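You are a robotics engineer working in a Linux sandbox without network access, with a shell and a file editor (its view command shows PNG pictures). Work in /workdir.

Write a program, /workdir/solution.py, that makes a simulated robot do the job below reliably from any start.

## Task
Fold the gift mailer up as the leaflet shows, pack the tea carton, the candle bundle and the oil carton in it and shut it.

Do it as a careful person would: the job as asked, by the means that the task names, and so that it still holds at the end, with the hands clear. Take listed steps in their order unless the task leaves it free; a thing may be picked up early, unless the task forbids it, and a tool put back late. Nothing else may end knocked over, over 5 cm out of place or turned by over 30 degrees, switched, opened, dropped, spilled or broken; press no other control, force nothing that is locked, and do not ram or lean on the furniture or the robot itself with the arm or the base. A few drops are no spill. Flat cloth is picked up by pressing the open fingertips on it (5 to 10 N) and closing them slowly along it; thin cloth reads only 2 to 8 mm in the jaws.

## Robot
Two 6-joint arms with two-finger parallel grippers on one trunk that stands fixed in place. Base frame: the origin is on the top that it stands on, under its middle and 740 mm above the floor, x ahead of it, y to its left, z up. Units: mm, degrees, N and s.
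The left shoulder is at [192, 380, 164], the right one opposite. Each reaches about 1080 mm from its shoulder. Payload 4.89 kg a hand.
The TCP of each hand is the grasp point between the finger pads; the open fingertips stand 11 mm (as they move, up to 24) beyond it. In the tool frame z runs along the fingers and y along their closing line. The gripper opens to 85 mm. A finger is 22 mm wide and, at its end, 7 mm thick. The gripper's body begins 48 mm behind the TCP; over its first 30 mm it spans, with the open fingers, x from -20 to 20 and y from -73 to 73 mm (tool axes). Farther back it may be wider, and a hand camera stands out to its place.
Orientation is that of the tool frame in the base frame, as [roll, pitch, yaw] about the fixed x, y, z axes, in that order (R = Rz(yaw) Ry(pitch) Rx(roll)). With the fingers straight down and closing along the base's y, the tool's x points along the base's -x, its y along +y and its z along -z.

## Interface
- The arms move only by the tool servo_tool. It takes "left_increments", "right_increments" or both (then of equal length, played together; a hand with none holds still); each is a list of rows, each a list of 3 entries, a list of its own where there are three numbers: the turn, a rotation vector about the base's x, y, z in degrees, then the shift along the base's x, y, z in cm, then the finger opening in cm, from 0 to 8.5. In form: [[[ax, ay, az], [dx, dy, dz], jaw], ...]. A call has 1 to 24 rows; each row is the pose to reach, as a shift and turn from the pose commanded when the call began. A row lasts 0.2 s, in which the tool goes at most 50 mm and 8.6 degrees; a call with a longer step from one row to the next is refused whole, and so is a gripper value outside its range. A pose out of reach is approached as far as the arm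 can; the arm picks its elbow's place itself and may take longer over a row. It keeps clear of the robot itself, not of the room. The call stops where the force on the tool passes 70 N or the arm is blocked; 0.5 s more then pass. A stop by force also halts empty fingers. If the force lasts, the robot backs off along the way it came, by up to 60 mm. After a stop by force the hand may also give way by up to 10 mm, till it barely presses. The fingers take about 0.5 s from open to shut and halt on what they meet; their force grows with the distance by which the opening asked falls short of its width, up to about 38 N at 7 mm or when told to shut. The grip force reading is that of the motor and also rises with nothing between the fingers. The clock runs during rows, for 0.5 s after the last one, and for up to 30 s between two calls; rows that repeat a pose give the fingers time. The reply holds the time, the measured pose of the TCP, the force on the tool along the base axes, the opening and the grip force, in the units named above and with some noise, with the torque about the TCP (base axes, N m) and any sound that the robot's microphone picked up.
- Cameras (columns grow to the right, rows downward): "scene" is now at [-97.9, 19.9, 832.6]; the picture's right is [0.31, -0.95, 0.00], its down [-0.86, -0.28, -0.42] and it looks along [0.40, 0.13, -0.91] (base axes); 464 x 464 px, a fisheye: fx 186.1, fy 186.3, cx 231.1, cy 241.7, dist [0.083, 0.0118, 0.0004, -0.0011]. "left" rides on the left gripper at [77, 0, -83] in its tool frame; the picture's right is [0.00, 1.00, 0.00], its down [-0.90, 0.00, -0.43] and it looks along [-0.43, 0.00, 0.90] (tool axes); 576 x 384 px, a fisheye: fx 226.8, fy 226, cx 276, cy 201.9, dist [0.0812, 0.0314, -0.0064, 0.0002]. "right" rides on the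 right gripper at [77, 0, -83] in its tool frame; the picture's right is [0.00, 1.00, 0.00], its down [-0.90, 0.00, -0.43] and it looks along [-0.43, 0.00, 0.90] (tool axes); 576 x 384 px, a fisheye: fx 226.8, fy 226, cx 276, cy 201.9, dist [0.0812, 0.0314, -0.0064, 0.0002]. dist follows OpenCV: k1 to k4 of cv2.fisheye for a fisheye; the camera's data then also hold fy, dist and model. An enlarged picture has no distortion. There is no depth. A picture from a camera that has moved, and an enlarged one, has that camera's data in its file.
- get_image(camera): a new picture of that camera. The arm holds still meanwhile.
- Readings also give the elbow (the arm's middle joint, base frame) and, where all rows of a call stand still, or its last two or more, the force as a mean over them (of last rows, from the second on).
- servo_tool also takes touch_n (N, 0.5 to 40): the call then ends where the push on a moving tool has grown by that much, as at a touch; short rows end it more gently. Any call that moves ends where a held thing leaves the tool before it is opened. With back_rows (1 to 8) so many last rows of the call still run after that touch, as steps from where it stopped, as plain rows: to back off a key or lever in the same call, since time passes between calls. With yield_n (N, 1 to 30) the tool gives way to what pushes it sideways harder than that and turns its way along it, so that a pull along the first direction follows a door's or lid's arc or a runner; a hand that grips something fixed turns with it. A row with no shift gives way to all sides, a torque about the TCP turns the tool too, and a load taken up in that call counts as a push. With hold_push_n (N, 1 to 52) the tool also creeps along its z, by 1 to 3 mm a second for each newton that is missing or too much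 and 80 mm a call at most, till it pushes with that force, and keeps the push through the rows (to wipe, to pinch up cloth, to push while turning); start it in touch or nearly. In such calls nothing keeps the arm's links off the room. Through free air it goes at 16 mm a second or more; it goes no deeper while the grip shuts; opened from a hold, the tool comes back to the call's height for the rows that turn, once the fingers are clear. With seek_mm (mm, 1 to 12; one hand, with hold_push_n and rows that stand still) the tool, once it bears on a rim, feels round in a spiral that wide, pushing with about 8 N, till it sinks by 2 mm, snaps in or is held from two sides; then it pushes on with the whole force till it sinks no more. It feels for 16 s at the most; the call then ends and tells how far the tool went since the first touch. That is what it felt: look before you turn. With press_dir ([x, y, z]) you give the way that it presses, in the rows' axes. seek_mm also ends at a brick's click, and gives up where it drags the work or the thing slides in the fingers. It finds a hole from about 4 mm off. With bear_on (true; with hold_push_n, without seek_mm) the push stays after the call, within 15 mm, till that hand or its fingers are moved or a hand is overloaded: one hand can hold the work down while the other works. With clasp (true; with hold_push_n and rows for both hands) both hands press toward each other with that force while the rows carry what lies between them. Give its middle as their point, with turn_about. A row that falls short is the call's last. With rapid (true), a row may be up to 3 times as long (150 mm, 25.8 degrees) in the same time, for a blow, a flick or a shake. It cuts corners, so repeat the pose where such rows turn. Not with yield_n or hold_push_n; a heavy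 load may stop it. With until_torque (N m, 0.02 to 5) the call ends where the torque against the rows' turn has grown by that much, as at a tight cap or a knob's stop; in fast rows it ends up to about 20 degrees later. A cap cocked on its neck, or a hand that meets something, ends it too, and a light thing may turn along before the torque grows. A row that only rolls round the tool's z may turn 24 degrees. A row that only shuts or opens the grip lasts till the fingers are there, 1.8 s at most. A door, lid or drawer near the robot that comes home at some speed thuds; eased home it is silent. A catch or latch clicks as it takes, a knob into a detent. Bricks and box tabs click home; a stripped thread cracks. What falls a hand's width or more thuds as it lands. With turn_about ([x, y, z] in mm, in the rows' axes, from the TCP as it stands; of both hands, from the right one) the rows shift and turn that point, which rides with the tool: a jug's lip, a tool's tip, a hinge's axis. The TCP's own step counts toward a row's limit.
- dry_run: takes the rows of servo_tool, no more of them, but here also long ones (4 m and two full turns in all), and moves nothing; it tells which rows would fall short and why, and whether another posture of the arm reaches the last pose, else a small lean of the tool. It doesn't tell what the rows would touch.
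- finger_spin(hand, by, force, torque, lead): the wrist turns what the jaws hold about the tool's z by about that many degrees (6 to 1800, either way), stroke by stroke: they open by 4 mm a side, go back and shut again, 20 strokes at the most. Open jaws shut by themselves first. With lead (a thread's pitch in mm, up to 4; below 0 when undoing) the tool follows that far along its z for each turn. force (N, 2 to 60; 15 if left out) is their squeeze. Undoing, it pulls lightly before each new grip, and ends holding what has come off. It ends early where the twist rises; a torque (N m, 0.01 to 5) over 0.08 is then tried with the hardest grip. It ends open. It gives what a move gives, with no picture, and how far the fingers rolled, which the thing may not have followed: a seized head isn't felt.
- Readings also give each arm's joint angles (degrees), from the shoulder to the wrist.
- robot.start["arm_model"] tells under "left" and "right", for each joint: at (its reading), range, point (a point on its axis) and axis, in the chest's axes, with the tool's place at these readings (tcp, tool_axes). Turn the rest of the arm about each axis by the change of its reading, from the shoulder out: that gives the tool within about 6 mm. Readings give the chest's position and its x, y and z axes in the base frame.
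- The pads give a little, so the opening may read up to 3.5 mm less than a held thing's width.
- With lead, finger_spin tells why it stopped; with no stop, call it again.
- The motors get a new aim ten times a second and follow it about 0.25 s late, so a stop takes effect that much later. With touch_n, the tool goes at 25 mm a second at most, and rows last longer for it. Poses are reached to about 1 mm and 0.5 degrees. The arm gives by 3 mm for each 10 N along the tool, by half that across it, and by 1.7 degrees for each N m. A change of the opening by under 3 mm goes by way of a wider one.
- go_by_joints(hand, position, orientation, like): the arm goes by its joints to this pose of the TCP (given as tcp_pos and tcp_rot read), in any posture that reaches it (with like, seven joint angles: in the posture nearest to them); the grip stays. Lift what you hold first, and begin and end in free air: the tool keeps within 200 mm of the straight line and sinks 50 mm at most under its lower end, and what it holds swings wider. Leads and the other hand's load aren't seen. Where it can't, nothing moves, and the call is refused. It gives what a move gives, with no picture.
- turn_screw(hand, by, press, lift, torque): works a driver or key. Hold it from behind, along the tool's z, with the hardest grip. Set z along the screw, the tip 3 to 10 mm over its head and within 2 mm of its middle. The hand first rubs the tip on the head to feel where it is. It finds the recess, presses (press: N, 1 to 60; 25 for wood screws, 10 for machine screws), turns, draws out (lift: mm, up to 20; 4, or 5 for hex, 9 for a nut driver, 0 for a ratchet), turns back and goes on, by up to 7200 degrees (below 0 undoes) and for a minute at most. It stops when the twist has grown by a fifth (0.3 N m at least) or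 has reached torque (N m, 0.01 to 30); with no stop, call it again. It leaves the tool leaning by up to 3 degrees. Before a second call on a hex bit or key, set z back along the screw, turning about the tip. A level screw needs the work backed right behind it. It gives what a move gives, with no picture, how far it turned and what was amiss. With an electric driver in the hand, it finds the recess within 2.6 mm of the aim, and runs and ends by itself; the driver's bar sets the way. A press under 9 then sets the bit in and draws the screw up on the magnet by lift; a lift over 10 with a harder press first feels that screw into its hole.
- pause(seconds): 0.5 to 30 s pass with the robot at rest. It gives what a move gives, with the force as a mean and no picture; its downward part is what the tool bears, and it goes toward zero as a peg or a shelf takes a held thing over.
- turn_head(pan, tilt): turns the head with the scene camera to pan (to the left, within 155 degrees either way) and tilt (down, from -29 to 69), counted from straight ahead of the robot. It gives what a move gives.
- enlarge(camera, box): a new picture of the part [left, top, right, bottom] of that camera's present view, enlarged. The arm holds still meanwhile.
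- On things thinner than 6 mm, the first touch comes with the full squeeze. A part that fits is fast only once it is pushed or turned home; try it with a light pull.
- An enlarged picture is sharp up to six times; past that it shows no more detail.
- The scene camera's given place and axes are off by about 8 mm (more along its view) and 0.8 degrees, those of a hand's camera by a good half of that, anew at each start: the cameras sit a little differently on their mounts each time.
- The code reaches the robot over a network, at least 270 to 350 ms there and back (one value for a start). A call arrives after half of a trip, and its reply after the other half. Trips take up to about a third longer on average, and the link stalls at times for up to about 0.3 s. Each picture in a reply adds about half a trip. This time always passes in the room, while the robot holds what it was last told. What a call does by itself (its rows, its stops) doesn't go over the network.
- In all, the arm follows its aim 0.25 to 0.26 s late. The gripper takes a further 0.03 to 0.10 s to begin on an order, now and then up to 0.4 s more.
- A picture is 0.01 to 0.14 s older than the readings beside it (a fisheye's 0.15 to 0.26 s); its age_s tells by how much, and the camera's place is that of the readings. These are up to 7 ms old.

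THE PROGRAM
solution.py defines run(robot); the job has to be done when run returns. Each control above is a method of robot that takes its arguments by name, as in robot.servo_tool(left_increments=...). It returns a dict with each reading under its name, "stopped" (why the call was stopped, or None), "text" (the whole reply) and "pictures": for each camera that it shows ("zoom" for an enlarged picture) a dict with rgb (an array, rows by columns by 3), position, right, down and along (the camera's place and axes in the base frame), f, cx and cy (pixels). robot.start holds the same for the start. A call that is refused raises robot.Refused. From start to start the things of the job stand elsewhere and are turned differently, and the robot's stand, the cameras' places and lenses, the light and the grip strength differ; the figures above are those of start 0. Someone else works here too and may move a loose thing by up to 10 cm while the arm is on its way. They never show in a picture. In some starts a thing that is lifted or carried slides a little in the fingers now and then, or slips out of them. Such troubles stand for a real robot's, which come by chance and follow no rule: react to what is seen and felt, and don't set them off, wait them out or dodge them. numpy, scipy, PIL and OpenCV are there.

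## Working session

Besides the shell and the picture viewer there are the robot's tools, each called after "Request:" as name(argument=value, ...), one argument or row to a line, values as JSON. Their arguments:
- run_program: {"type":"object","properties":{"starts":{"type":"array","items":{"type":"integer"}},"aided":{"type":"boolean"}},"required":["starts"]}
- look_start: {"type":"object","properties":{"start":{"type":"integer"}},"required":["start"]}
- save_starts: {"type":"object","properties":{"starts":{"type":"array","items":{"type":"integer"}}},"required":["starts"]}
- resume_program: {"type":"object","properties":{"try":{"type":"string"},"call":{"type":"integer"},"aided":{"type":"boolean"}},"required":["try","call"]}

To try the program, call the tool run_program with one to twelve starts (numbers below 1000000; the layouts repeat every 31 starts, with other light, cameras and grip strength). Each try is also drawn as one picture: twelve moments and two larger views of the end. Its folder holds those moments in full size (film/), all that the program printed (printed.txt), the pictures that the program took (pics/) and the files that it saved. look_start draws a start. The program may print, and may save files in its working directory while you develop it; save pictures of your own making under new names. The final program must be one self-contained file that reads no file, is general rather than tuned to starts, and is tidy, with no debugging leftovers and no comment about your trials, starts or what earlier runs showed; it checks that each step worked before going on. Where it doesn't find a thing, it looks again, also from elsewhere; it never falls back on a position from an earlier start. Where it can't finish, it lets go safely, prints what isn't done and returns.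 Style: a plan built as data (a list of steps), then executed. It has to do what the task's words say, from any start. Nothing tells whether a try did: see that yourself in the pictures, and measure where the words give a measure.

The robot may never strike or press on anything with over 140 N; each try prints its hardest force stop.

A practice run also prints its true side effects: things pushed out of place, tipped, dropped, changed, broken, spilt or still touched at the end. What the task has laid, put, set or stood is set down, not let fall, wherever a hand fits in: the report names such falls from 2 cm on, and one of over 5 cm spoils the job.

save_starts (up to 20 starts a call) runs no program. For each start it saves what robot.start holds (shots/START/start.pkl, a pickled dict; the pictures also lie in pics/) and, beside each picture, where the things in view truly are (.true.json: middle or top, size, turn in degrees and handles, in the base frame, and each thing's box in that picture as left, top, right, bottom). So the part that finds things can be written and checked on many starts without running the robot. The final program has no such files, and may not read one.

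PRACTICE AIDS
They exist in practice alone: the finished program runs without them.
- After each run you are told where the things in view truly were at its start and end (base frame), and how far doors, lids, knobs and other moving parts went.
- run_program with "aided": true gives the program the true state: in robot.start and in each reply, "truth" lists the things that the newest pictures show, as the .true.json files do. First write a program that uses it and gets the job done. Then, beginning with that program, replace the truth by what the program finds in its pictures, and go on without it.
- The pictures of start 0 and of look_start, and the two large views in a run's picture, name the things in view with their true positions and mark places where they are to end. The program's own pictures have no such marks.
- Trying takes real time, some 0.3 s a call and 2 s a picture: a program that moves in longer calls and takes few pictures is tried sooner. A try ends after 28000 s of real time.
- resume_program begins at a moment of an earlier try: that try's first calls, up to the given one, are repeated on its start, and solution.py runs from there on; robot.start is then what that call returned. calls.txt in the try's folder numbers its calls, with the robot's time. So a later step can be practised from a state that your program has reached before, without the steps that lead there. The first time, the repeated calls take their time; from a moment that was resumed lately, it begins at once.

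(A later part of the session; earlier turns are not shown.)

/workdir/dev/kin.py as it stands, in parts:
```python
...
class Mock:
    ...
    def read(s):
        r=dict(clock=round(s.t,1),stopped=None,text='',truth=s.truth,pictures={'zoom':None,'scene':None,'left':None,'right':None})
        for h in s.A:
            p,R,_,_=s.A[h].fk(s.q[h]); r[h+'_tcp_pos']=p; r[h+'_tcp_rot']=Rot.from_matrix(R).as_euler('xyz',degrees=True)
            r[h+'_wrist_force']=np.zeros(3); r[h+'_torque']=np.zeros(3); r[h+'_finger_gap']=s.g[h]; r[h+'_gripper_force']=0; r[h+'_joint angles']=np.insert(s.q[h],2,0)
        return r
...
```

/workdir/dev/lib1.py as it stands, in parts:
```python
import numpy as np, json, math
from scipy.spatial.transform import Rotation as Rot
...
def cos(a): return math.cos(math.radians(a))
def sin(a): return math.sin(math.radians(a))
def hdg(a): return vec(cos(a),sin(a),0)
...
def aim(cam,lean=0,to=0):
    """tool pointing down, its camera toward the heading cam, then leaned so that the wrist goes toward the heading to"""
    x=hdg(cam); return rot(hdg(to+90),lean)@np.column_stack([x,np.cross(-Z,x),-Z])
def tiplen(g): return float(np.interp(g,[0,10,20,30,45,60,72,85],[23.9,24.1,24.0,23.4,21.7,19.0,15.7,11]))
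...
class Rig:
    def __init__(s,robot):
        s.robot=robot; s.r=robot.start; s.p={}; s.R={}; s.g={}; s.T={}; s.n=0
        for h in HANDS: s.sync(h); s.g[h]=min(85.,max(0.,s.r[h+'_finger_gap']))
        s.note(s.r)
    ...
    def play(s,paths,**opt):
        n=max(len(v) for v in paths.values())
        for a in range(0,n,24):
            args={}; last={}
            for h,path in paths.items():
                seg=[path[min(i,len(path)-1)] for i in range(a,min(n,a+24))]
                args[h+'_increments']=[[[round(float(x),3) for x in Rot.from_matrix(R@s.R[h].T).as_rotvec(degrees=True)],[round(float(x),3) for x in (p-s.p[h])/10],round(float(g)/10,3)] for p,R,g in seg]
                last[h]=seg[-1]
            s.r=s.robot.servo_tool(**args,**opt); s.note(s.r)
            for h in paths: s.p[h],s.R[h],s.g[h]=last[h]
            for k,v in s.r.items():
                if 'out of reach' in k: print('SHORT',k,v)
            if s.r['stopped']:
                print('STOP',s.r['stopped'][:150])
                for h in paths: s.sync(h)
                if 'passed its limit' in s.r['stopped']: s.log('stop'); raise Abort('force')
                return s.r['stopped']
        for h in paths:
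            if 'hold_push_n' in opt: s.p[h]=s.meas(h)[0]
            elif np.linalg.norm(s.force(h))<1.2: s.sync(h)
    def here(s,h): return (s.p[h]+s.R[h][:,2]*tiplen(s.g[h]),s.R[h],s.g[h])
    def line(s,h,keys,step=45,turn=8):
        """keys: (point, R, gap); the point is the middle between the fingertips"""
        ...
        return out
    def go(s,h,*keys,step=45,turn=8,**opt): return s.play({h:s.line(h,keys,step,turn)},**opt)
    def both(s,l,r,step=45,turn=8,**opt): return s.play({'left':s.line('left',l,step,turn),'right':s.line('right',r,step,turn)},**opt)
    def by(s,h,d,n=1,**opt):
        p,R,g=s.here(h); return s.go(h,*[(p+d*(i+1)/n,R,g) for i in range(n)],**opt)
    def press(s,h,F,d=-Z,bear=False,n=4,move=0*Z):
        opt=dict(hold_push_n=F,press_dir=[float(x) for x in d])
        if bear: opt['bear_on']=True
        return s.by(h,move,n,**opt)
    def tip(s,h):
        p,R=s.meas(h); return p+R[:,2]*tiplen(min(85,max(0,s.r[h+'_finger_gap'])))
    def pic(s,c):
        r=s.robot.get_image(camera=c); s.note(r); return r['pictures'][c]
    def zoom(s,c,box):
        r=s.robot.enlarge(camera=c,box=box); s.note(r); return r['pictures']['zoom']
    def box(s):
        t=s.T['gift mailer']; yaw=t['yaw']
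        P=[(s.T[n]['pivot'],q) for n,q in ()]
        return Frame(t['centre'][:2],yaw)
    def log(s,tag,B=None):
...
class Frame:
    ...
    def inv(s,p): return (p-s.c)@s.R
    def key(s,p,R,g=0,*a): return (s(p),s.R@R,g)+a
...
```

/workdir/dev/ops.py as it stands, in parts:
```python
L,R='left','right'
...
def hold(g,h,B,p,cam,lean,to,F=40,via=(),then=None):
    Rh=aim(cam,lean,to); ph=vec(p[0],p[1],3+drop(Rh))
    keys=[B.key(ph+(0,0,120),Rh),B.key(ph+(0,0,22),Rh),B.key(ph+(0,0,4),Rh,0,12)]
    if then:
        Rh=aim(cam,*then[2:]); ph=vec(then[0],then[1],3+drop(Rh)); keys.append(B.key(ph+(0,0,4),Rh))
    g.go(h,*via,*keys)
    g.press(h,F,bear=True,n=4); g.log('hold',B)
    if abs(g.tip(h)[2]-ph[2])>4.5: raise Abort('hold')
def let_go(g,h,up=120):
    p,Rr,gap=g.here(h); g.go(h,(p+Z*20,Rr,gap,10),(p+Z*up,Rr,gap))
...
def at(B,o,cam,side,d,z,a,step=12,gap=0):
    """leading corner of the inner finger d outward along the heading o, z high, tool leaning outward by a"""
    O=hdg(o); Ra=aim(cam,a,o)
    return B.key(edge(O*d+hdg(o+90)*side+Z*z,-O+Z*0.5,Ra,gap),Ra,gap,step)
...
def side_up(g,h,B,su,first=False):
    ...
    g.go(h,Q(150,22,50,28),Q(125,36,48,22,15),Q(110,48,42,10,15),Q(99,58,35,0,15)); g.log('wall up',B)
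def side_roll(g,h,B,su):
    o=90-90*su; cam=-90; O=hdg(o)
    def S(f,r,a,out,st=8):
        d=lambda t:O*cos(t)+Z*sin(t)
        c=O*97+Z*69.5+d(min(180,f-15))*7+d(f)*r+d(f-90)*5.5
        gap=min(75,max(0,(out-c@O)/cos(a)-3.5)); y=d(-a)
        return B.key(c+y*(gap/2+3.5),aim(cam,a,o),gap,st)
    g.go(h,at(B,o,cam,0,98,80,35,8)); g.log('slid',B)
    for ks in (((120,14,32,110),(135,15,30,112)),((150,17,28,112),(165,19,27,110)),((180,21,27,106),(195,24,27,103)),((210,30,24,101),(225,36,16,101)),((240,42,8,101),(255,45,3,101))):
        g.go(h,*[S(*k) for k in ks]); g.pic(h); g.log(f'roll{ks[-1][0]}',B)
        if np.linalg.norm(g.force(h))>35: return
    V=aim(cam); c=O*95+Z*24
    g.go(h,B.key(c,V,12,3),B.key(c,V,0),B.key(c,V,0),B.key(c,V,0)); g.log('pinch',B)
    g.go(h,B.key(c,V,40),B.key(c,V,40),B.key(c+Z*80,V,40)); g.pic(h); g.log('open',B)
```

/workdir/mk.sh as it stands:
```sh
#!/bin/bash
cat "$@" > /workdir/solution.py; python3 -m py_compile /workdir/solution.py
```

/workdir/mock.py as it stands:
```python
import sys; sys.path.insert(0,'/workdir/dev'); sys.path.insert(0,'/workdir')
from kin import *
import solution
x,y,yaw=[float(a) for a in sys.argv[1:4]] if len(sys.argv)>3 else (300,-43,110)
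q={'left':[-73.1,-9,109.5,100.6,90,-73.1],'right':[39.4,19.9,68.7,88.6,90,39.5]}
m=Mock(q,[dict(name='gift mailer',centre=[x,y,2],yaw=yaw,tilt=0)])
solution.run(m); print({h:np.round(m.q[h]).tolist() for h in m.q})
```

Request:
resume_program(
  try="039_start0",
  call=129,
  aided=true,
)

```text
start 0: the program ran to its end; ended at 388 s after 9 calls; force stops 0; side effects: gift is still touched; picture: runs/040_start0/film.png
truly, at the start (base frame, mm): gift mailer middle [206.0, 221.0, 2.0], turned 106.0 degrees; tea carton middle [333.0, 618.0, 18.0], turned -91.0 degrees; gift mailer inside top [202.0, 220.0, 3.0], turned 106.0 degrees; candle bundle middle [173.0, 625.0, 18.0], turned -96.0 degrees; oil carton middle [253.0, 622.0, 20.0], turned -91.0 degrees; order board middle [248.0, 622.0, 4.0], turned -93.0 degrees; gift mailer left front ear middle [330.0, 128.0, 2.0], turned to -0.0 degrees (shut 90.0, open 0.0); gift mailer left inner wall middle [262.0, 22.0, 2.0], turned to 0.0 degrees (shut 90.0, open 0.0); gift mailer left wall top middle [252.0, 57.0, 2.0], turned to 0.0 degrees (shut 90.0, open 0.0); gift mailer left outer wall middle [242.0, 93.0, 2.0], turned to 0.0 degrees (shut 90.0, open 0.0); gift mailer front wall middle [297.0, 247.0, 2.0], turned to 0.0 degrees (shut 90.0, open 0.0)
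truly, at the end (base frame, mm): gift mailer middle [305.0, -22.0, 2.0], turned -90.0 degrees; tea carton middle [333.0, 618.0, 18.0], turned -91.0 degrees; gift mailer inside top [309.0, -22.0, 3.0], turned -90.0 degrees; candle bundle middle [173.0, 625.0, 18.0], turned -96.0 degrees; oil carton middle [253.0, 622.0, 20.0], turned -91.0 degrees; gift mailer left inner wall middle [304.0, 88.0, 75.0], turned to 69.8 degrees (shut 90.0, open 0.0); gift mailer right front ear middle [271.0, -118.0, 34.0], turned to 89.5 degrees (shut 90.0, open 0.0); gift mailer left wall top middle [304.0, 118.0, 58.0], turned to 34.8 degrees (shut 90.0, open 0.0); gift mailer back wall middle [367.0, -22.0, 36.0], turned to 89.2 degrees (shut 90.0, open 0.0); gift mailer right back ear middle [340.0, -124.0, 35.0], turned to 74.7 degrees (shut 90.0, open 0.0); gift mailer front wall middle [243.0, -22.0, 35.0], turned to 89.7 degrees (shut 90.0, open 0.0); gift mailer left front ear middle [270.0, 73.0, 34.0], turned to 88.4 degrees (shut 90.0, open 0.0); gift mailer left back ear middle [339.0, 74.0, 35.0], turned to 86.6 degrees (shut 90.0, open 0.0); gift mailer left outer wall middle [304.0, 97.0, 28.0], turned to 51.6 degrees (shut 90.0, open 0.0); gift mailer left lid wing middle [396.0, 90.0, 122.0], turned to 0.2 degrees (shut 90.0, open 0.0); gift mailer right outer wall middle [305.0, -155.0, 2.0], turned to 0.1 degrees (shut 90.0, open 0.0)
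truly, parts that move: gift mailer left front ear turns from 90 (shut) to 0 (open) degrees: -0 at the start, -20.3 to 151.4 on the way, 88.4 at the end; gift mailer left inner wall turns from 90 (shut) to 0 (open) degrees: 0 at the start, -0.1 to 122.7 on the way, 69.8 at the end; gift mailer left wall top turns from 90 (shut) to 0 (open) degrees: 0 at the start, -1.1 to 62 on the way, 34.8 at the end; gift mailer left outer wall turns from 90 (shut) to 0 (open) degrees: 0 at the start, 0 to 90.4 on the way, 51.6 at the end; gift mailer front wall turns from 90 (shut) to 0 (open) degrees: 0 at the start, 0 to 92.2 on the way, 89.7 at the end; gift mailer right back ear turns from 90 (shut) to 0 (open) degrees: 74.6 at the start, 74.6 to 74.7 on the way, 74.7 at the end; gift mailer right front ear turns from 90 (shut) to 0 (open) degrees: 89.6 at the start, 89.5 to 89.6 on the way, 89.5 at the end; gift mailer back wall turns from 90 (shut) to 0 (open) degrees: 82.2 at the start, 74.3 to 92.2 on the way, 89.2 at the end
[1] start t=373.2 L:-94.8,-1.2,24.7 F(-4.1,-0.5,2.8) g9 R:29.8,2.7,5.7 F(1.4,-2.3,38.6) g0 | 304,-22,2 y-90 t0 BW=89 FW=90 LBE=90 LFE=90 LIW=122 LOW=90 LWT=57 L=-28 RBE=75 RFE=90
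[2] press15 t=376.3 L:-94.8,-1.1,24.5 F(-6.3,-2.4,14.5) g9 R:29.8,2.7,5.7 F(2.0,-1.9,38.5) g0 | 304,-22,2 y-90 t0 BW=89 FW=90 LBE=90 LFE=90 LIW=121 LOW=90 LWT=59 L=-28 RBE=75 RFE=90
[3] press25 t=378.8 L:-94.8,-1.0,24.4 F(-8.7,-3.5,25.9) g9 R:29.8,2.8,5.7 F(2.6,-2.1,37.6) g0 | 305,-22,2 y-90 t0 BW=89 FW=90 LBE=90 LFE=90 LIW=120 LOW=90 LWT=60 L=-28 RBE=75 RFE=90
[4] press35 t=381.3 L:-94.7,-0.9,24.3 F(-9.9,-4.2,34.9) g9 R:29.9,2.8,5.7 F(2.3,-1.0,36.7) g0 | 305,-22,2 y-90 t0 BW=89 FW=90 LBE=90 LFE=90 LIW=119 LOW=90 LWT=60 L=-28 RBE=75 RFE=90
[5] press45 t=383.8 L:-94.8,-0.8,23.6 F(-12.0,-6.6,43.9) g9 R:30.0,2.9,5.7 F(3.9,-2.0,38.1) g0 | 305,-22,2 y-90 t0 BW=89 FW=90 LBE=90 LFE=90 LIW=118 LOW=90 LWT=62 L=-28 RBE=75 RFE=90
[8] open t=386.4 L:-94.4,-1.2,87.8 F(-0.5,0.1,0.8) g40 R:30.0,2.9,5.7 F(1.9,-0.8,37.8) g0 | 305,-22,2 y-90 t0 BW=89 FW=90 LFE=88 LIW=70 LOW=52 LWT=35 L=-28 RBE=75 RFE=90 RLWG=-1
```

```bash
cd /workdir; cat > dev/e2.py <<'E'
def run(robot):
    g=Rig(robot)
    try: job(g)
    except Abort as e: print('ABORT',e)
def job(g):
    g.pic('scene'); B=g.box(); g.g[L]=0; g.log('start',B)
    p,V,_=g.here(L); p=B.inv(p)
    g.go(L,B.key(p,aim(-90),13),B.key(p,aim(-90),13)); g.log('loose',B)
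    V=aim(-90,20,-90)
    g.go(L,B.key((p[0],18,24),V,13)); g.log('leaned',B)
    g.go(L,B.key((p[0],18,24),V,8.5),B.key((p[0],18,24),V,8.5)); g.log('light',B); print(g.r['left_gripper_force'])
    for F in (15,25,35,45):
        g.press(L,F,n=6); g.log(f'press{F}',B)
        if 'click' in g.r['text']: print(g.r['text']); break
    g.pic('left')
    p,V,_=g.here(L)
    g.go(L,(p+Z*3,V,40),(p+Z*3,V,40),(p+Z*80,V,40)); g.pic(L); g.log('open',B)
    g.zoom('scene',[160,130,320,290])
E
./mk.sh dev/lib1.py dev/ops.py dev/e2.py
```

```text
(no output)
```

Request:
resume_program(
  try="039_start0",
  call=129,
  aided=true,
)

```text
start 0: the program ran to its end; ended at 386 s after 10 calls; force stops 0; side effects: gift is still touched; picture: runs/041_start0/film.png
truly, at the start (base frame, mm): gift mailer middle [206.0, 221.0, 2.0], turned 106.0 degrees; tea carton middle [333.0, 618.0, 18.0], turned -91.0 degrees; gift mailer inside top [202.0, 220.0, 3.0], turned 106.0 degrees; candle bundle middle [173.0, 625.0, 18.0], turned -96.0 degrees; oil carton middle [253.0, 622.0, 20.0], turned -91.0 degrees; order board middle [248.0, 622.0, 4.0], turned -93.0 degrees; gift mailer left front ear middle [330.0, 128.0, 2.0], turned to -0.0 degrees (shut 90.0, open 0.0); gift mailer left inner wall middle [262.0, 22.0, 2.0], turned to 0.0 degrees (shut 90.0, open 0.0); gift mailer left wall top middle [252.0, 57.0, 2.0], turned to 0.0 degrees (shut 90.0, open 0.0); gift mailer left outer wall middle [242.0, 93.0, 2.0], turned to 0.0 degrees (shut 90.0, open 0.0); gift mailer front wall middle [297.0, 247.0, 2.0], turned to 0.0 degrees (shut 90.0, open 0.0)
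truly, at the end (base frame, mm): gift mailer middle [305.0, -22.0, 2.0], turned -90.0 degrees; tea carton middle [333.0, 618.0, 18.0], turned -91.0 degrees; gift mailer inside top [309.0, -22.0, 3.0], turned -90.0 degrees; candle bundle middle [173.0, 625.0, 18.0], turned -96.0 degrees; oil carton middle [253.0, 622.0, 20.0], turned -91.0 degrees; gift mailer left wall top middle [304.0, 73.0, 70.0], turned to 81.8 degrees (shut 90.0, open 0.0); gift mailer left inner wall middle [304.0, 69.0, 37.0], turned to 97.6 degrees (shut 90.0, open 0.0); gift mailer left outer wall middle [304.0, 76.0, 36.0], turned to 89.6 degrees (shut 90.0, open 0.0); gift mailer right front ear middle [271.0, -117.0, 34.0], turned to 89.5 degrees (shut 90.0, open 0.0); gift mailer left back ear middle [339.0, 73.0, 35.0], turned to 89.5 degrees (shut 90.0, open 0.0); gift mailer back wall middle [367.0, -22.0, 36.0], turned to 89.2 degrees (shut 90.0, open 0.0); gift mailer right back ear middle [340.0, -124.0, 35.0], turned to 74.7 degrees (shut 90.0, open 0.0); gift mailer front wall middle [243.0, -22.0, 35.0], turned to 89.8 degrees (shut 90.0, open 0.0); gift mailer left front ear middle [270.0, 73.0, 34.0], turned to 89.6 degrees (shut 90.0, open 0.0); gift mailer left lid wing middle [396.0, 91.0, 122.0], turned to 0.2 degrees (shut 90.0, open 0.0); gift mailer right outer wall middle [305.0, -155.0, 2.0], turned to 0.1 degrees (shut 90.0, open 0.0)
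truly, parts that move: gift mailer left front ear turns from 90 (shut) to 0 (open) degrees: -0 at the start, -0 to 90.1 on the way, 89.6 at the end; gift mailer left inner wall turns from 90 (shut) to 0 (open) degrees: 0 at the start, 0 to 123.7 on the way, 97.6 at the end; gift mailer left wall top turns from 90 (shut) to 0 (open) degrees: 0 at the start, 0 to 81.8 on the way, 81.8 at the end; gift mailer left outer wall turns from 90 (shut) to 0 (open) degrees: 0 at the start, 0 to 90.4 on the way, 89.6 at the end; gift mailer front wall turns from 90 (shut) to 0 (open) degrees: 0 at the start, 0 to 89.8 on the way, 89.8 at the end; gift mailer right front ear turns from 90 (shut) to 0 (open) degrees: 89.5 at the start, 89.5 to 89.5 on the way, 89.5 at the end; gift mailer back wall turns from 90 (shut) to 0 (open) degrees: 89.1 at the start, 89.1 to 89.2 on the way, 89.2 at the end; gift mailer right back ear turns from 90 (shut) to 0 (open) degrees: 74.7 at the start, 74.7 to 74.7 on the way, 74.7 at the end
[1] start t=373.2 L:-94.8,-1.2,24.7 F(-4.1,-0.5,2.8) g9 R:29.8,2.7,5.7 F(1.4,-2.3,38.6) g0 | 304,-22,2 y-90 t0 BW=89 FW=90 LFE=90 LIW=122 LOW=90 LWT=57 L=-28 RBE=75 RFE=90 RLWG=-1
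[2] loose t=375.5 L:-93.8,-1.3,24.1 F(2.4,0.6,0.0) g13 R:29.7,2.7,5.7 F(1.8,-1.8,36.9) g0 | 304,-22,2 y-90 t0 BW=89 FW=90 LFE=90 LIW=123 LOW=90 LWT=52 L=-28 RBE=75 RFE=90 RLWG=-1
[3] leaned t=377.0 L:-93.4,17.3,23.5 F(3.0,-1.8,1.2) g13 R:29.7,2.7,5.7 F(2.3,-2.2,37.1) g0 | 304,-22,2 y-90 t0 BW=89 FW=90 LFE=90 LIW=124 LOW=90 LWT=51 L=-28 RBE=75 RFE=90 RLWG=-1
[4] light t=378.4 L:-94.2,17.0,23.6 F(-1.5,-0.5,0.0) g11 R:29.7,2.7,5.7 F(2.7,-1.9,37.7) g0 | 304,-22,2 y-90 t0 BW=89 FW=90 LFE=90 LIW=122 LOW=90 LWT=55 L=-28 RBE=75 RFE=90 RLWG=-1
6.4
[5] press15 t=380.5 L:-94.4,17.8,14.3 F(-4.8,0.0,6.6) g10 R:29.7,2.8,5.7 F(1.7,-1.5,38.2) g0 | 305,-22,2 y-90 t0 BW=89 FW=90 LFE=90 LIW=120 LOW=90 LWT=58 L=-28 RBE=75 RFE=90 RLWG=-1
[6] press25 t=382.6 L:-94.6,18.3,7.0 F(-4.9,-0.5,23.6) g10 R:29.7,2.8,5.7 F(2.2,-1.1,39.0) g0 | 305,-22,2 y-90 t0 BW=89 FW=90 LFE=90 LIW=99 LOW=90 LWT=81 L=-28 RBE=75 RFE=90 RLWG=-1 <<click>>
clock: 382.6
left_tcp_pos: [314.1, 72.6, 29.7]
left_tcp_rot: [-180.0, 19.8, -179.8]
left_wrist_force: [-0.5, 4.9, 23.6]
left_mean force: [-0.37, 5.4, 18.08]
left_torque: [0.36, 0.25, 0.2]
left_finger_gap: 9.7
left_gripper_force: 5.1
left_joint angles: [43.5, 11.8, 0.0, 140.8, 167.1, 103.5, 41.9]
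left_elbow: [116.5, 354.7, 582.4]
right_tcp_pos: [306.6, -59.1, 28.4]
right_tcp_rot: [-179.5, 18.0, -89.8]
right_wrist_force: [-1.1, -2.2, 39.0]
right_mean force: [-1.73, -2.01, 37.87]
right_still pressing with: 40
right_torque: [-0.19, 0.02, 0.02]
right_finger_gap: 0.0
right_gripper_force: 27.7
right_joint angles: [28.6, 8.4, 0.0, 142.4, 160.0, 74.5, -60.2]
right_elbow: [111.3, -382.8, 585.2]
left joints allow a turn about the tool's z of: [210.0, -130.0]
chest position: [-0.1, -0.1, 164.0]
chest axes: [[1.0, 0.0, 0.0006], [0.0, 1.0, 0.0], [-0.0006, 0.0, 1.0]]
head pan, tilt: [5.1, 62.1]
heard: click, click
[9] open t=385.2 L:-94.4,16.9,77.9 F(-0.1,0.4,-0.6) g40 R:29.7,2.8,5.7 F(2.3,-1.1,39.3) g0 | 305,-22,2 y-90 t0 BW=89 FW=90 LFE=90 LIW=98 LOW=90 LWT=82 L=-28 RBE=75 RFE=90 RLWG=-1
```

```bash
cd /workdir; python3 - <<'E'
s=open('dev/ops.py').read()
s=s[:s.index('def side_roll')]
s+='''def side_roll(g,h,B,su):
    o=90-90*su; cam=-90; O=hdg(o)
    def S(f,r,a,out,st=8):
        d=lambda t:O*cos(t)+Z*sin(t)
        c=O*97+Z*69.5+d(min(165,f-15))*7+d(f)*r+d(f-90)*5.5
        gap=min(75,max(0,(out-c@O)/cos(a)-3.5)); y=d(-a)
        return B.key(c+y*(gap/2+3.5),aim(cam,a,o),gap,st)
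    g.go(h,at(B,o,cam,0,98,80,35,8),*[S(*k) for k in ((120,12,32,110),(135,12,30,112),(150,13,28,112),(165,15,27,110),(180,17,27,106),(195,20,27,103))]); g.log('roll195',B)
    g.go(h,*[S(*k) for k in ((210,26,24,102),(225,32,16,101),(240,40,8,101),(255,45,3,101))]); g.log('roll255',B)
    V=aim(cam,28,-90); c=O*95+Y*20+Z*26
    g.go(h,B.key(O*93+Z*26,aim(cam),15),B.key(c,V,14),B.key(c,V,8.5),B.key(c,V,8.5)); g.log('light',B)
    for F in (20,25,35,45):
        g.press(h,F,n=6); g.log(f'press{F}',B)
        if 'click' in g.r['text']: print(g.r['heard']); break
    p=g.here(h)[0]
    g.go(h,(p+Z*4,B.R@V,30),(p+Z*4,B.R@V,30),(p+Z*90,B.R@V,30)); g.log('open',B)
'''
open('dev/ops.py','w').write(s)
s=open('dev/lib1.py').read()
s=s.replace("""    def go(s,h,*keys,step=45,turn=8,**opt): return s.play({h:s.line(h,keys,step,turn)},**opt)""",
"""    def go(s,h,*keys,step=45,turn=8,**opt):
        rows=s.line(h,keys,step,turn)
        while True:
            why=s.play({h:rows},**opt)
            if not why or 'left the tool' not in why or s.keep: return why
            k=s.done+int(re.search(r'row (\\d+)',why).group(1))-1
            rows=rows[k:]; s.g[h]=s.r[h+'_finger_gap']
            p,Rr,gap=rows[0]; rows=s.line(h,[(p+Rr[:,2]*tiplen(gap),Rr,gap)])+rows[1:]
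            if len(rows)<=1: return None""")
s=s.replace("import numpy as np, json, math","import numpy as np, json, math, re")
s=s.replace("s.T={}; s.n=0","s.T={}; s.n=0; s.keep=False")
s=s.replace("            args={}; last={}\n","            args={}; last={}; s.done=a\n")
open('dev/lib1.py','w').write(s)
E
cat > dev/e2.py <<'E'
def run(robot):
    g=Rig(robot)
    try: job(g)
    except Abort as e: print('ABORT',e)
def job(g):
    g.pic('scene'); B=g.box()
    g.go(L,B.key((-170,0,150),aim(-90,15,180)))
    let_go(g,R); g.go(R,B.key((200,0,130),aim(-90,5,0)))
    hold(g,L,B,(-25,0),-90,15,180)
    side_up(g,R,B,1)
    side_roll(g,R,B,1)
    let_go(g,L); g.both([B.key((-260,20,200),aim(-90))],[B.key((260,20,200),aim(-90))])
    g.zoom('scene',[160,130,320,290]); g.log('end',B)
E
./mk.sh dev/lib1.py dev/ops.py dev/e2.py; python3 mock.py 305 -21 -90 | grep '!!\|ABORT'; tail -4 runs/041_start0/calls.txt
```

```text
   !! call 7: right elbow 5 {'right': [3.0, -11.0, 154.0, 143.0, 90.0, 3.0]}
   !! call 8: right elbow 5 {'right': [3.0, -11.0, 154.0, 143.0, 90.0, 3.0]}
   !! call 9: right elbow 5 {'right': [5.0, -10.0, 154.0, 143.0, 90.0, 5.0]}
   !! call 22: right elbow 4 {'right': [2.0, -12.0, 155.0, 143.0, 55.0, 2.0]}
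   !! call 24: L.palm-R.palm 1 {'right': [30.0, 1.0, 139.0, 141.0, 87.0, 30.0]}
   !! call 25: L.palm-R.palm -1 {'right': [42.0, 8.0, 149.0, 179.0, 108.0, 38.0]}
   !! call 26: L.palm-R.palm 6 {'right': [42.0, 8.0, 149.0, 179.0, 108.0, 38.0]}
   !! call 27: L.palm-R.palm 6 {'right': [42.0, 8.0, 149.0, 179.0, 108.0, 38.0]}
   !! call 28: L.palm-R.palm 6 {'right': [42.0, 8.0, 149.0, 179.0, 108.0, 38.0]}
   !! call 29: L.palm-R.palm 6 {'right': [42.0, 8.0, 149.0, 179.0, 108.0, 38.0]}
   !! call 30: L.palm-R.palm 6 {'right': [42.0, -10.0, 143.0, 155.0, 108.0, 38.0]}
   !! call 31: L.palm-R.palm 6 {'left': [36.0, -3.0, 127.0, 133.0, 78.0, 37.0]}
136 383.0 s get_image
137 385.2 s servo_tool
138 385.6 s get_image
139 386.2 s enlarge
```

```bash
cd /workdir; ls; ls dev; cat mk.sh; cat dev/lib1.py
```

```text
__pycache__
dev
lay.py
mk.sh
mock.py
p.sh
pics
runs
sheet.py
shots
solution.py
start0
cam.py
e1.py
e2.py
geo.py
kin.py
lib0.py
lib1.py
ops.py
ops0.py
tops.py
#!/bin/bash
cat "$@" > /workdir/solution.py; python3 -m py_compile /workdir/solution.py
import numpy as np, json, math, re
from scipy.spatial.transform import Rotation as Rot
HANDS=('left','right')
def vec(*a): return np.array(a,float)
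def unit(v): v=np.asarray(v,float); return v/np.linalg.norm(v)
def rot(axis,deg): return Rot.from_rotvec(unit(axis)*np.radians(deg)).as_matrix()
def cos(a): return math.cos(math.radians(a))
def sin(a): return math.sin(math.radians(a))
def hdg(a): return vec(cos(a),sin(a),0)
X,Y,Z=np.eye(3)
def aim(cam,lean=0,to=0):
    """tool pointing down, its camera toward the heading cam, then leaned so that the wrist goes toward the heading to"""
    x=hdg(cam); return rot(hdg(to+90),lean)@np.column_stack([x,np.cross(-Z,x),-Z])
def tiplen(g): return float(np.interp(g,[0,10,20,30,45,60,72,85],[23.9,24.1,24.0,23.4,21.7,19.0,15.7,11]))
def split(h,p,R):
    """tilt (rotation vector) and camera heading, unwrapped away from the wrist's end stop"""
    ax=np.cross(-Z,R[:,2]); n=np.linalg.norm(ax); t=ax/max(n,1e-9)*math.degrees(math.atan2(n,-R[2,2]))
    x=Rot.from_rotvec(-t,degrees=True).apply(R[:,0]); side=1 if h=='left' else -1
    w=p-R[:,2]*266-vec(60,420*side,0); stop=math.degrees(math.atan2(w[1],w[0])+side*math.asin(min(1,134/math.hypot(w[0],w[1]))))
    return t,stop+(math.degrees(math.atan2(x[1],x[0]))-stop)%360
class Rig:
    def __init__(s,robot):
        s.robot=robot; s.r=robot.start; s.p={}; s.R={}; s.g={}; s.T={}; s.n=0; s.keep=False
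        for h in HANDS: s.sync(h); s.g[h]=min(85.,max(0.,s.r[h+'_finger_gap']))
        s.note(s.r)
    def note(s,r):
        s.n+=1
        for t in r.get('truth') or []: s.T[t['name'].replace('gift mailer ','')]=dict(t,n=s.n)
    def meas(s,h): return np.array(s.r[h+'_tcp_pos'],float),Rot.from_euler('xyz',s.r[h+'_tcp_rot'],degrees=True).as_matrix()
    def sync(s,h): s.p[h],s.R[h]=s.meas(h)
    def force(s,h): return np.array(s.r[h+'_wrist_force'])
    def play(s,paths,**opt):
        n=max(len(v) for v in paths.values())
        for a in range(0,n,24):
            args={}; last={}; s.done=a
            for h,path in paths.items():
                seg=[path[min(i,len(path)-1)] for i in range(a,min(n,a+24))]
                args[h+'_increments']=[[[round(float(x),3) for x in Rot.from_matrix(R@s.R[h].T).as_rotvec(degrees=True)],[round(float(x),3) for x in (p-s.p[h])/10],round(float(g)/10,3)] for p,R,g in seg]
                last[h]=seg[-1]
            s.r=s.robot.servo_tool(**args,**opt); s.note(s.r)
            for h in paths: s.p[h],s.R[h],s.g[h]=last[h]
            for k,v in s.r.items():
                if 'out of reach' in k: print('SHORT',k,v)
            if s.r['stopped']:
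                print('STOP',s.r['stopped'][:150])
                for h in paths: s.sync(h)
                if 'passed its limit' in s.r['stopped']: s.log('stop'); raise Abort('force')
                return s.r['stopped']
        for h in paths:
            if 'hold_push_n' in opt: s.p[h]=s.meas(h)[0]
            elif np.linalg.norm(s.force(h))<1.2: s.sync(h)
    def here(s,h): return (s.p[h]+s.R[h][:,2]*tiplen(s.g[h]),s.R[h],s.g[h])
    def line(s,h,keys,step=45,turn=8):
        """keys: (point, R, gap); the point is the middle between the fingertips"""
        out=[]; p0,R0,g0=s.here(h); t0,c0=split(h,p0,R0)
        for k in keys:
            p,R,g=k[:3]; st=k[3] if len(k)>3 else step
            p=np.asarray(p,float); t1,c1=split(h,p,R)
            n=max(1,math.ceil(np.linalg.norm((p-R[:,2]*24)-(p0-R0[:,2]*24))/46),math.ceil(np.linalg.norm(p-p0)/st-1e-6),math.ceil(math.hypot(np.linalg.norm(t1-t0),c1-c0)/turn+abs(c1-c0)*np.linalg.norm(t1-t0)/2000-1e-6),math.ceil(abs(g-g0)/30))
            for i in range(1,n+1):
                f=i/n; Ri=Rot.from_rotvec(t0+(t1-t0)*f,degrees=True).as_matrix()@aim(c0+(c1-c0)*f); gi=g0+(g-g0)*f
                out.append((p0+(p-p0)*f-Ri[:,2]*tiplen(gi),Ri,gi))
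            p0,R0,g0,t0,c0=p,R,g,t1,c1
        return out
    def go(s,h,*keys,step=45,turn=8,**opt):
        rows=s.line(h,keys,step,turn)
        while True:
            why=s.play({h:rows},**opt)
            if not why or 'left the tool' not in why or s.keep: return why
            k=s.done+int(re.search(r'row (\d+)',why).group(1))-1
            rows=rows[k:]; s.g[h]=s.r[h+'_finger_gap']
            p,Rr,gap=rows[0]; rows=s.line(h,[(p+Rr[:,2]*tiplen(gap),Rr,gap)])+rows[1:]
            if len(rows)<=1: return None
    def both(s,l,r,step=45,turn=8,**opt): return s.play({'left':s.line('left',l,step,turn),'right':s.line('right',r,step,turn)},**opt)
    def by(s,h,d,n=1,**opt):
        p,R,g=s.here(h); return s.go(h,*[(p+d*(i+1)/n,R,g) for i in range(n)],**opt)
    def press(s,h,F,d=-Z,bear=False,n=4,move=0*Z):
        opt=dict(hold_push_n=F,press_dir=[float(x) for x in d])
        if bear: opt['bear_on']=True
        return s.by(h,move,n,**opt)
    def tip(s,h):
        p,R=s.meas(h); return p+R[:,2]*tiplen(min(85,max(0,s.r[h+'_finger_gap'])))
    def pic(s,c):
        r=s.robot.get_image(camera=c); s.note(r); return r['pictures'][c]
    def zoom(s,c,box):
        r=s.robot.enlarge(camera=c,box=box); s.note(r); return r['pictures']['zoom']
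    def box(s):
        t=s.T['gift mailer']; yaw=t['yaw']
        P=[(s.T[n]['pivot'],q) for n,q in ()]
        return Frame(t['centre'][:2],yaw)
    def log(s,tag,B=None):
        o=f"[{s.n-1}] {tag} t={s.r['clock']}"
        for k in HANDS:
            t=s.tip(k); f=s.force(k)
            if B: t=B.inv(t); f=f@B.R
            o+=f" {k[0].upper()}:{','.join('%.1f'%x for x in t)} F({','.join('%.1f'%x for x in f)}) g{s.r[k+'_finger_gap']:.0f}"
        m=s.T['gift mailer']
        ab=lambda n:''.join(w[0] for w in n.replace('wing','Wing G').split()).upper()
        o+=f" | {m['centre'][0]:.0f},{m['centre'][1]:.0f},{m['centre'][2]:.0f} y{m['yaw']:.0f} t{m['tilt']} "+' '.join(f"{ab(n)}={t['now']:.0f}" for n,t in sorted(s.T.items()) if 'now' in t and t['n']==s.n and abs(t['now'])>0.5)
        txt=s.r['text']
        for w in ('click','thud','crack'):
            if w in txt: o+=' <<'+w+'>>'
        print(o)
class Frame:
    def __init__(s,c,yaw): s.c=vec(c[0],c[1],0); s.yaw=yaw; s.R=rot(Z,yaw)
    def __call__(s,*p): return s.c+s.R@np.array(p if len(p)==3 else p[0],float)
    def inv(s,p): return (p-s.c)@s.R
    def key(s,p,R,g=0,*a): return (s(p),s.R@R,g)+a
    def d(s,*v): return s.R@vec(*v)
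def edge(p,n,R,gap=0):
    """middle of the fingertips when their edge or corner foremost along n lies at p"""
    off=np.zeros(3)
    for ax,w in ((R[:,1],7+gap/2),(R[:,0],11)):
        if abs(ax@n)>0.02: off-=np.sign(ax@n)*w*ax
    return np.asarray(p,float)+off
def drop(R,gap=0): return abs(R[2,1])*(7+gap/2)+abs(R[2,0])*11
```

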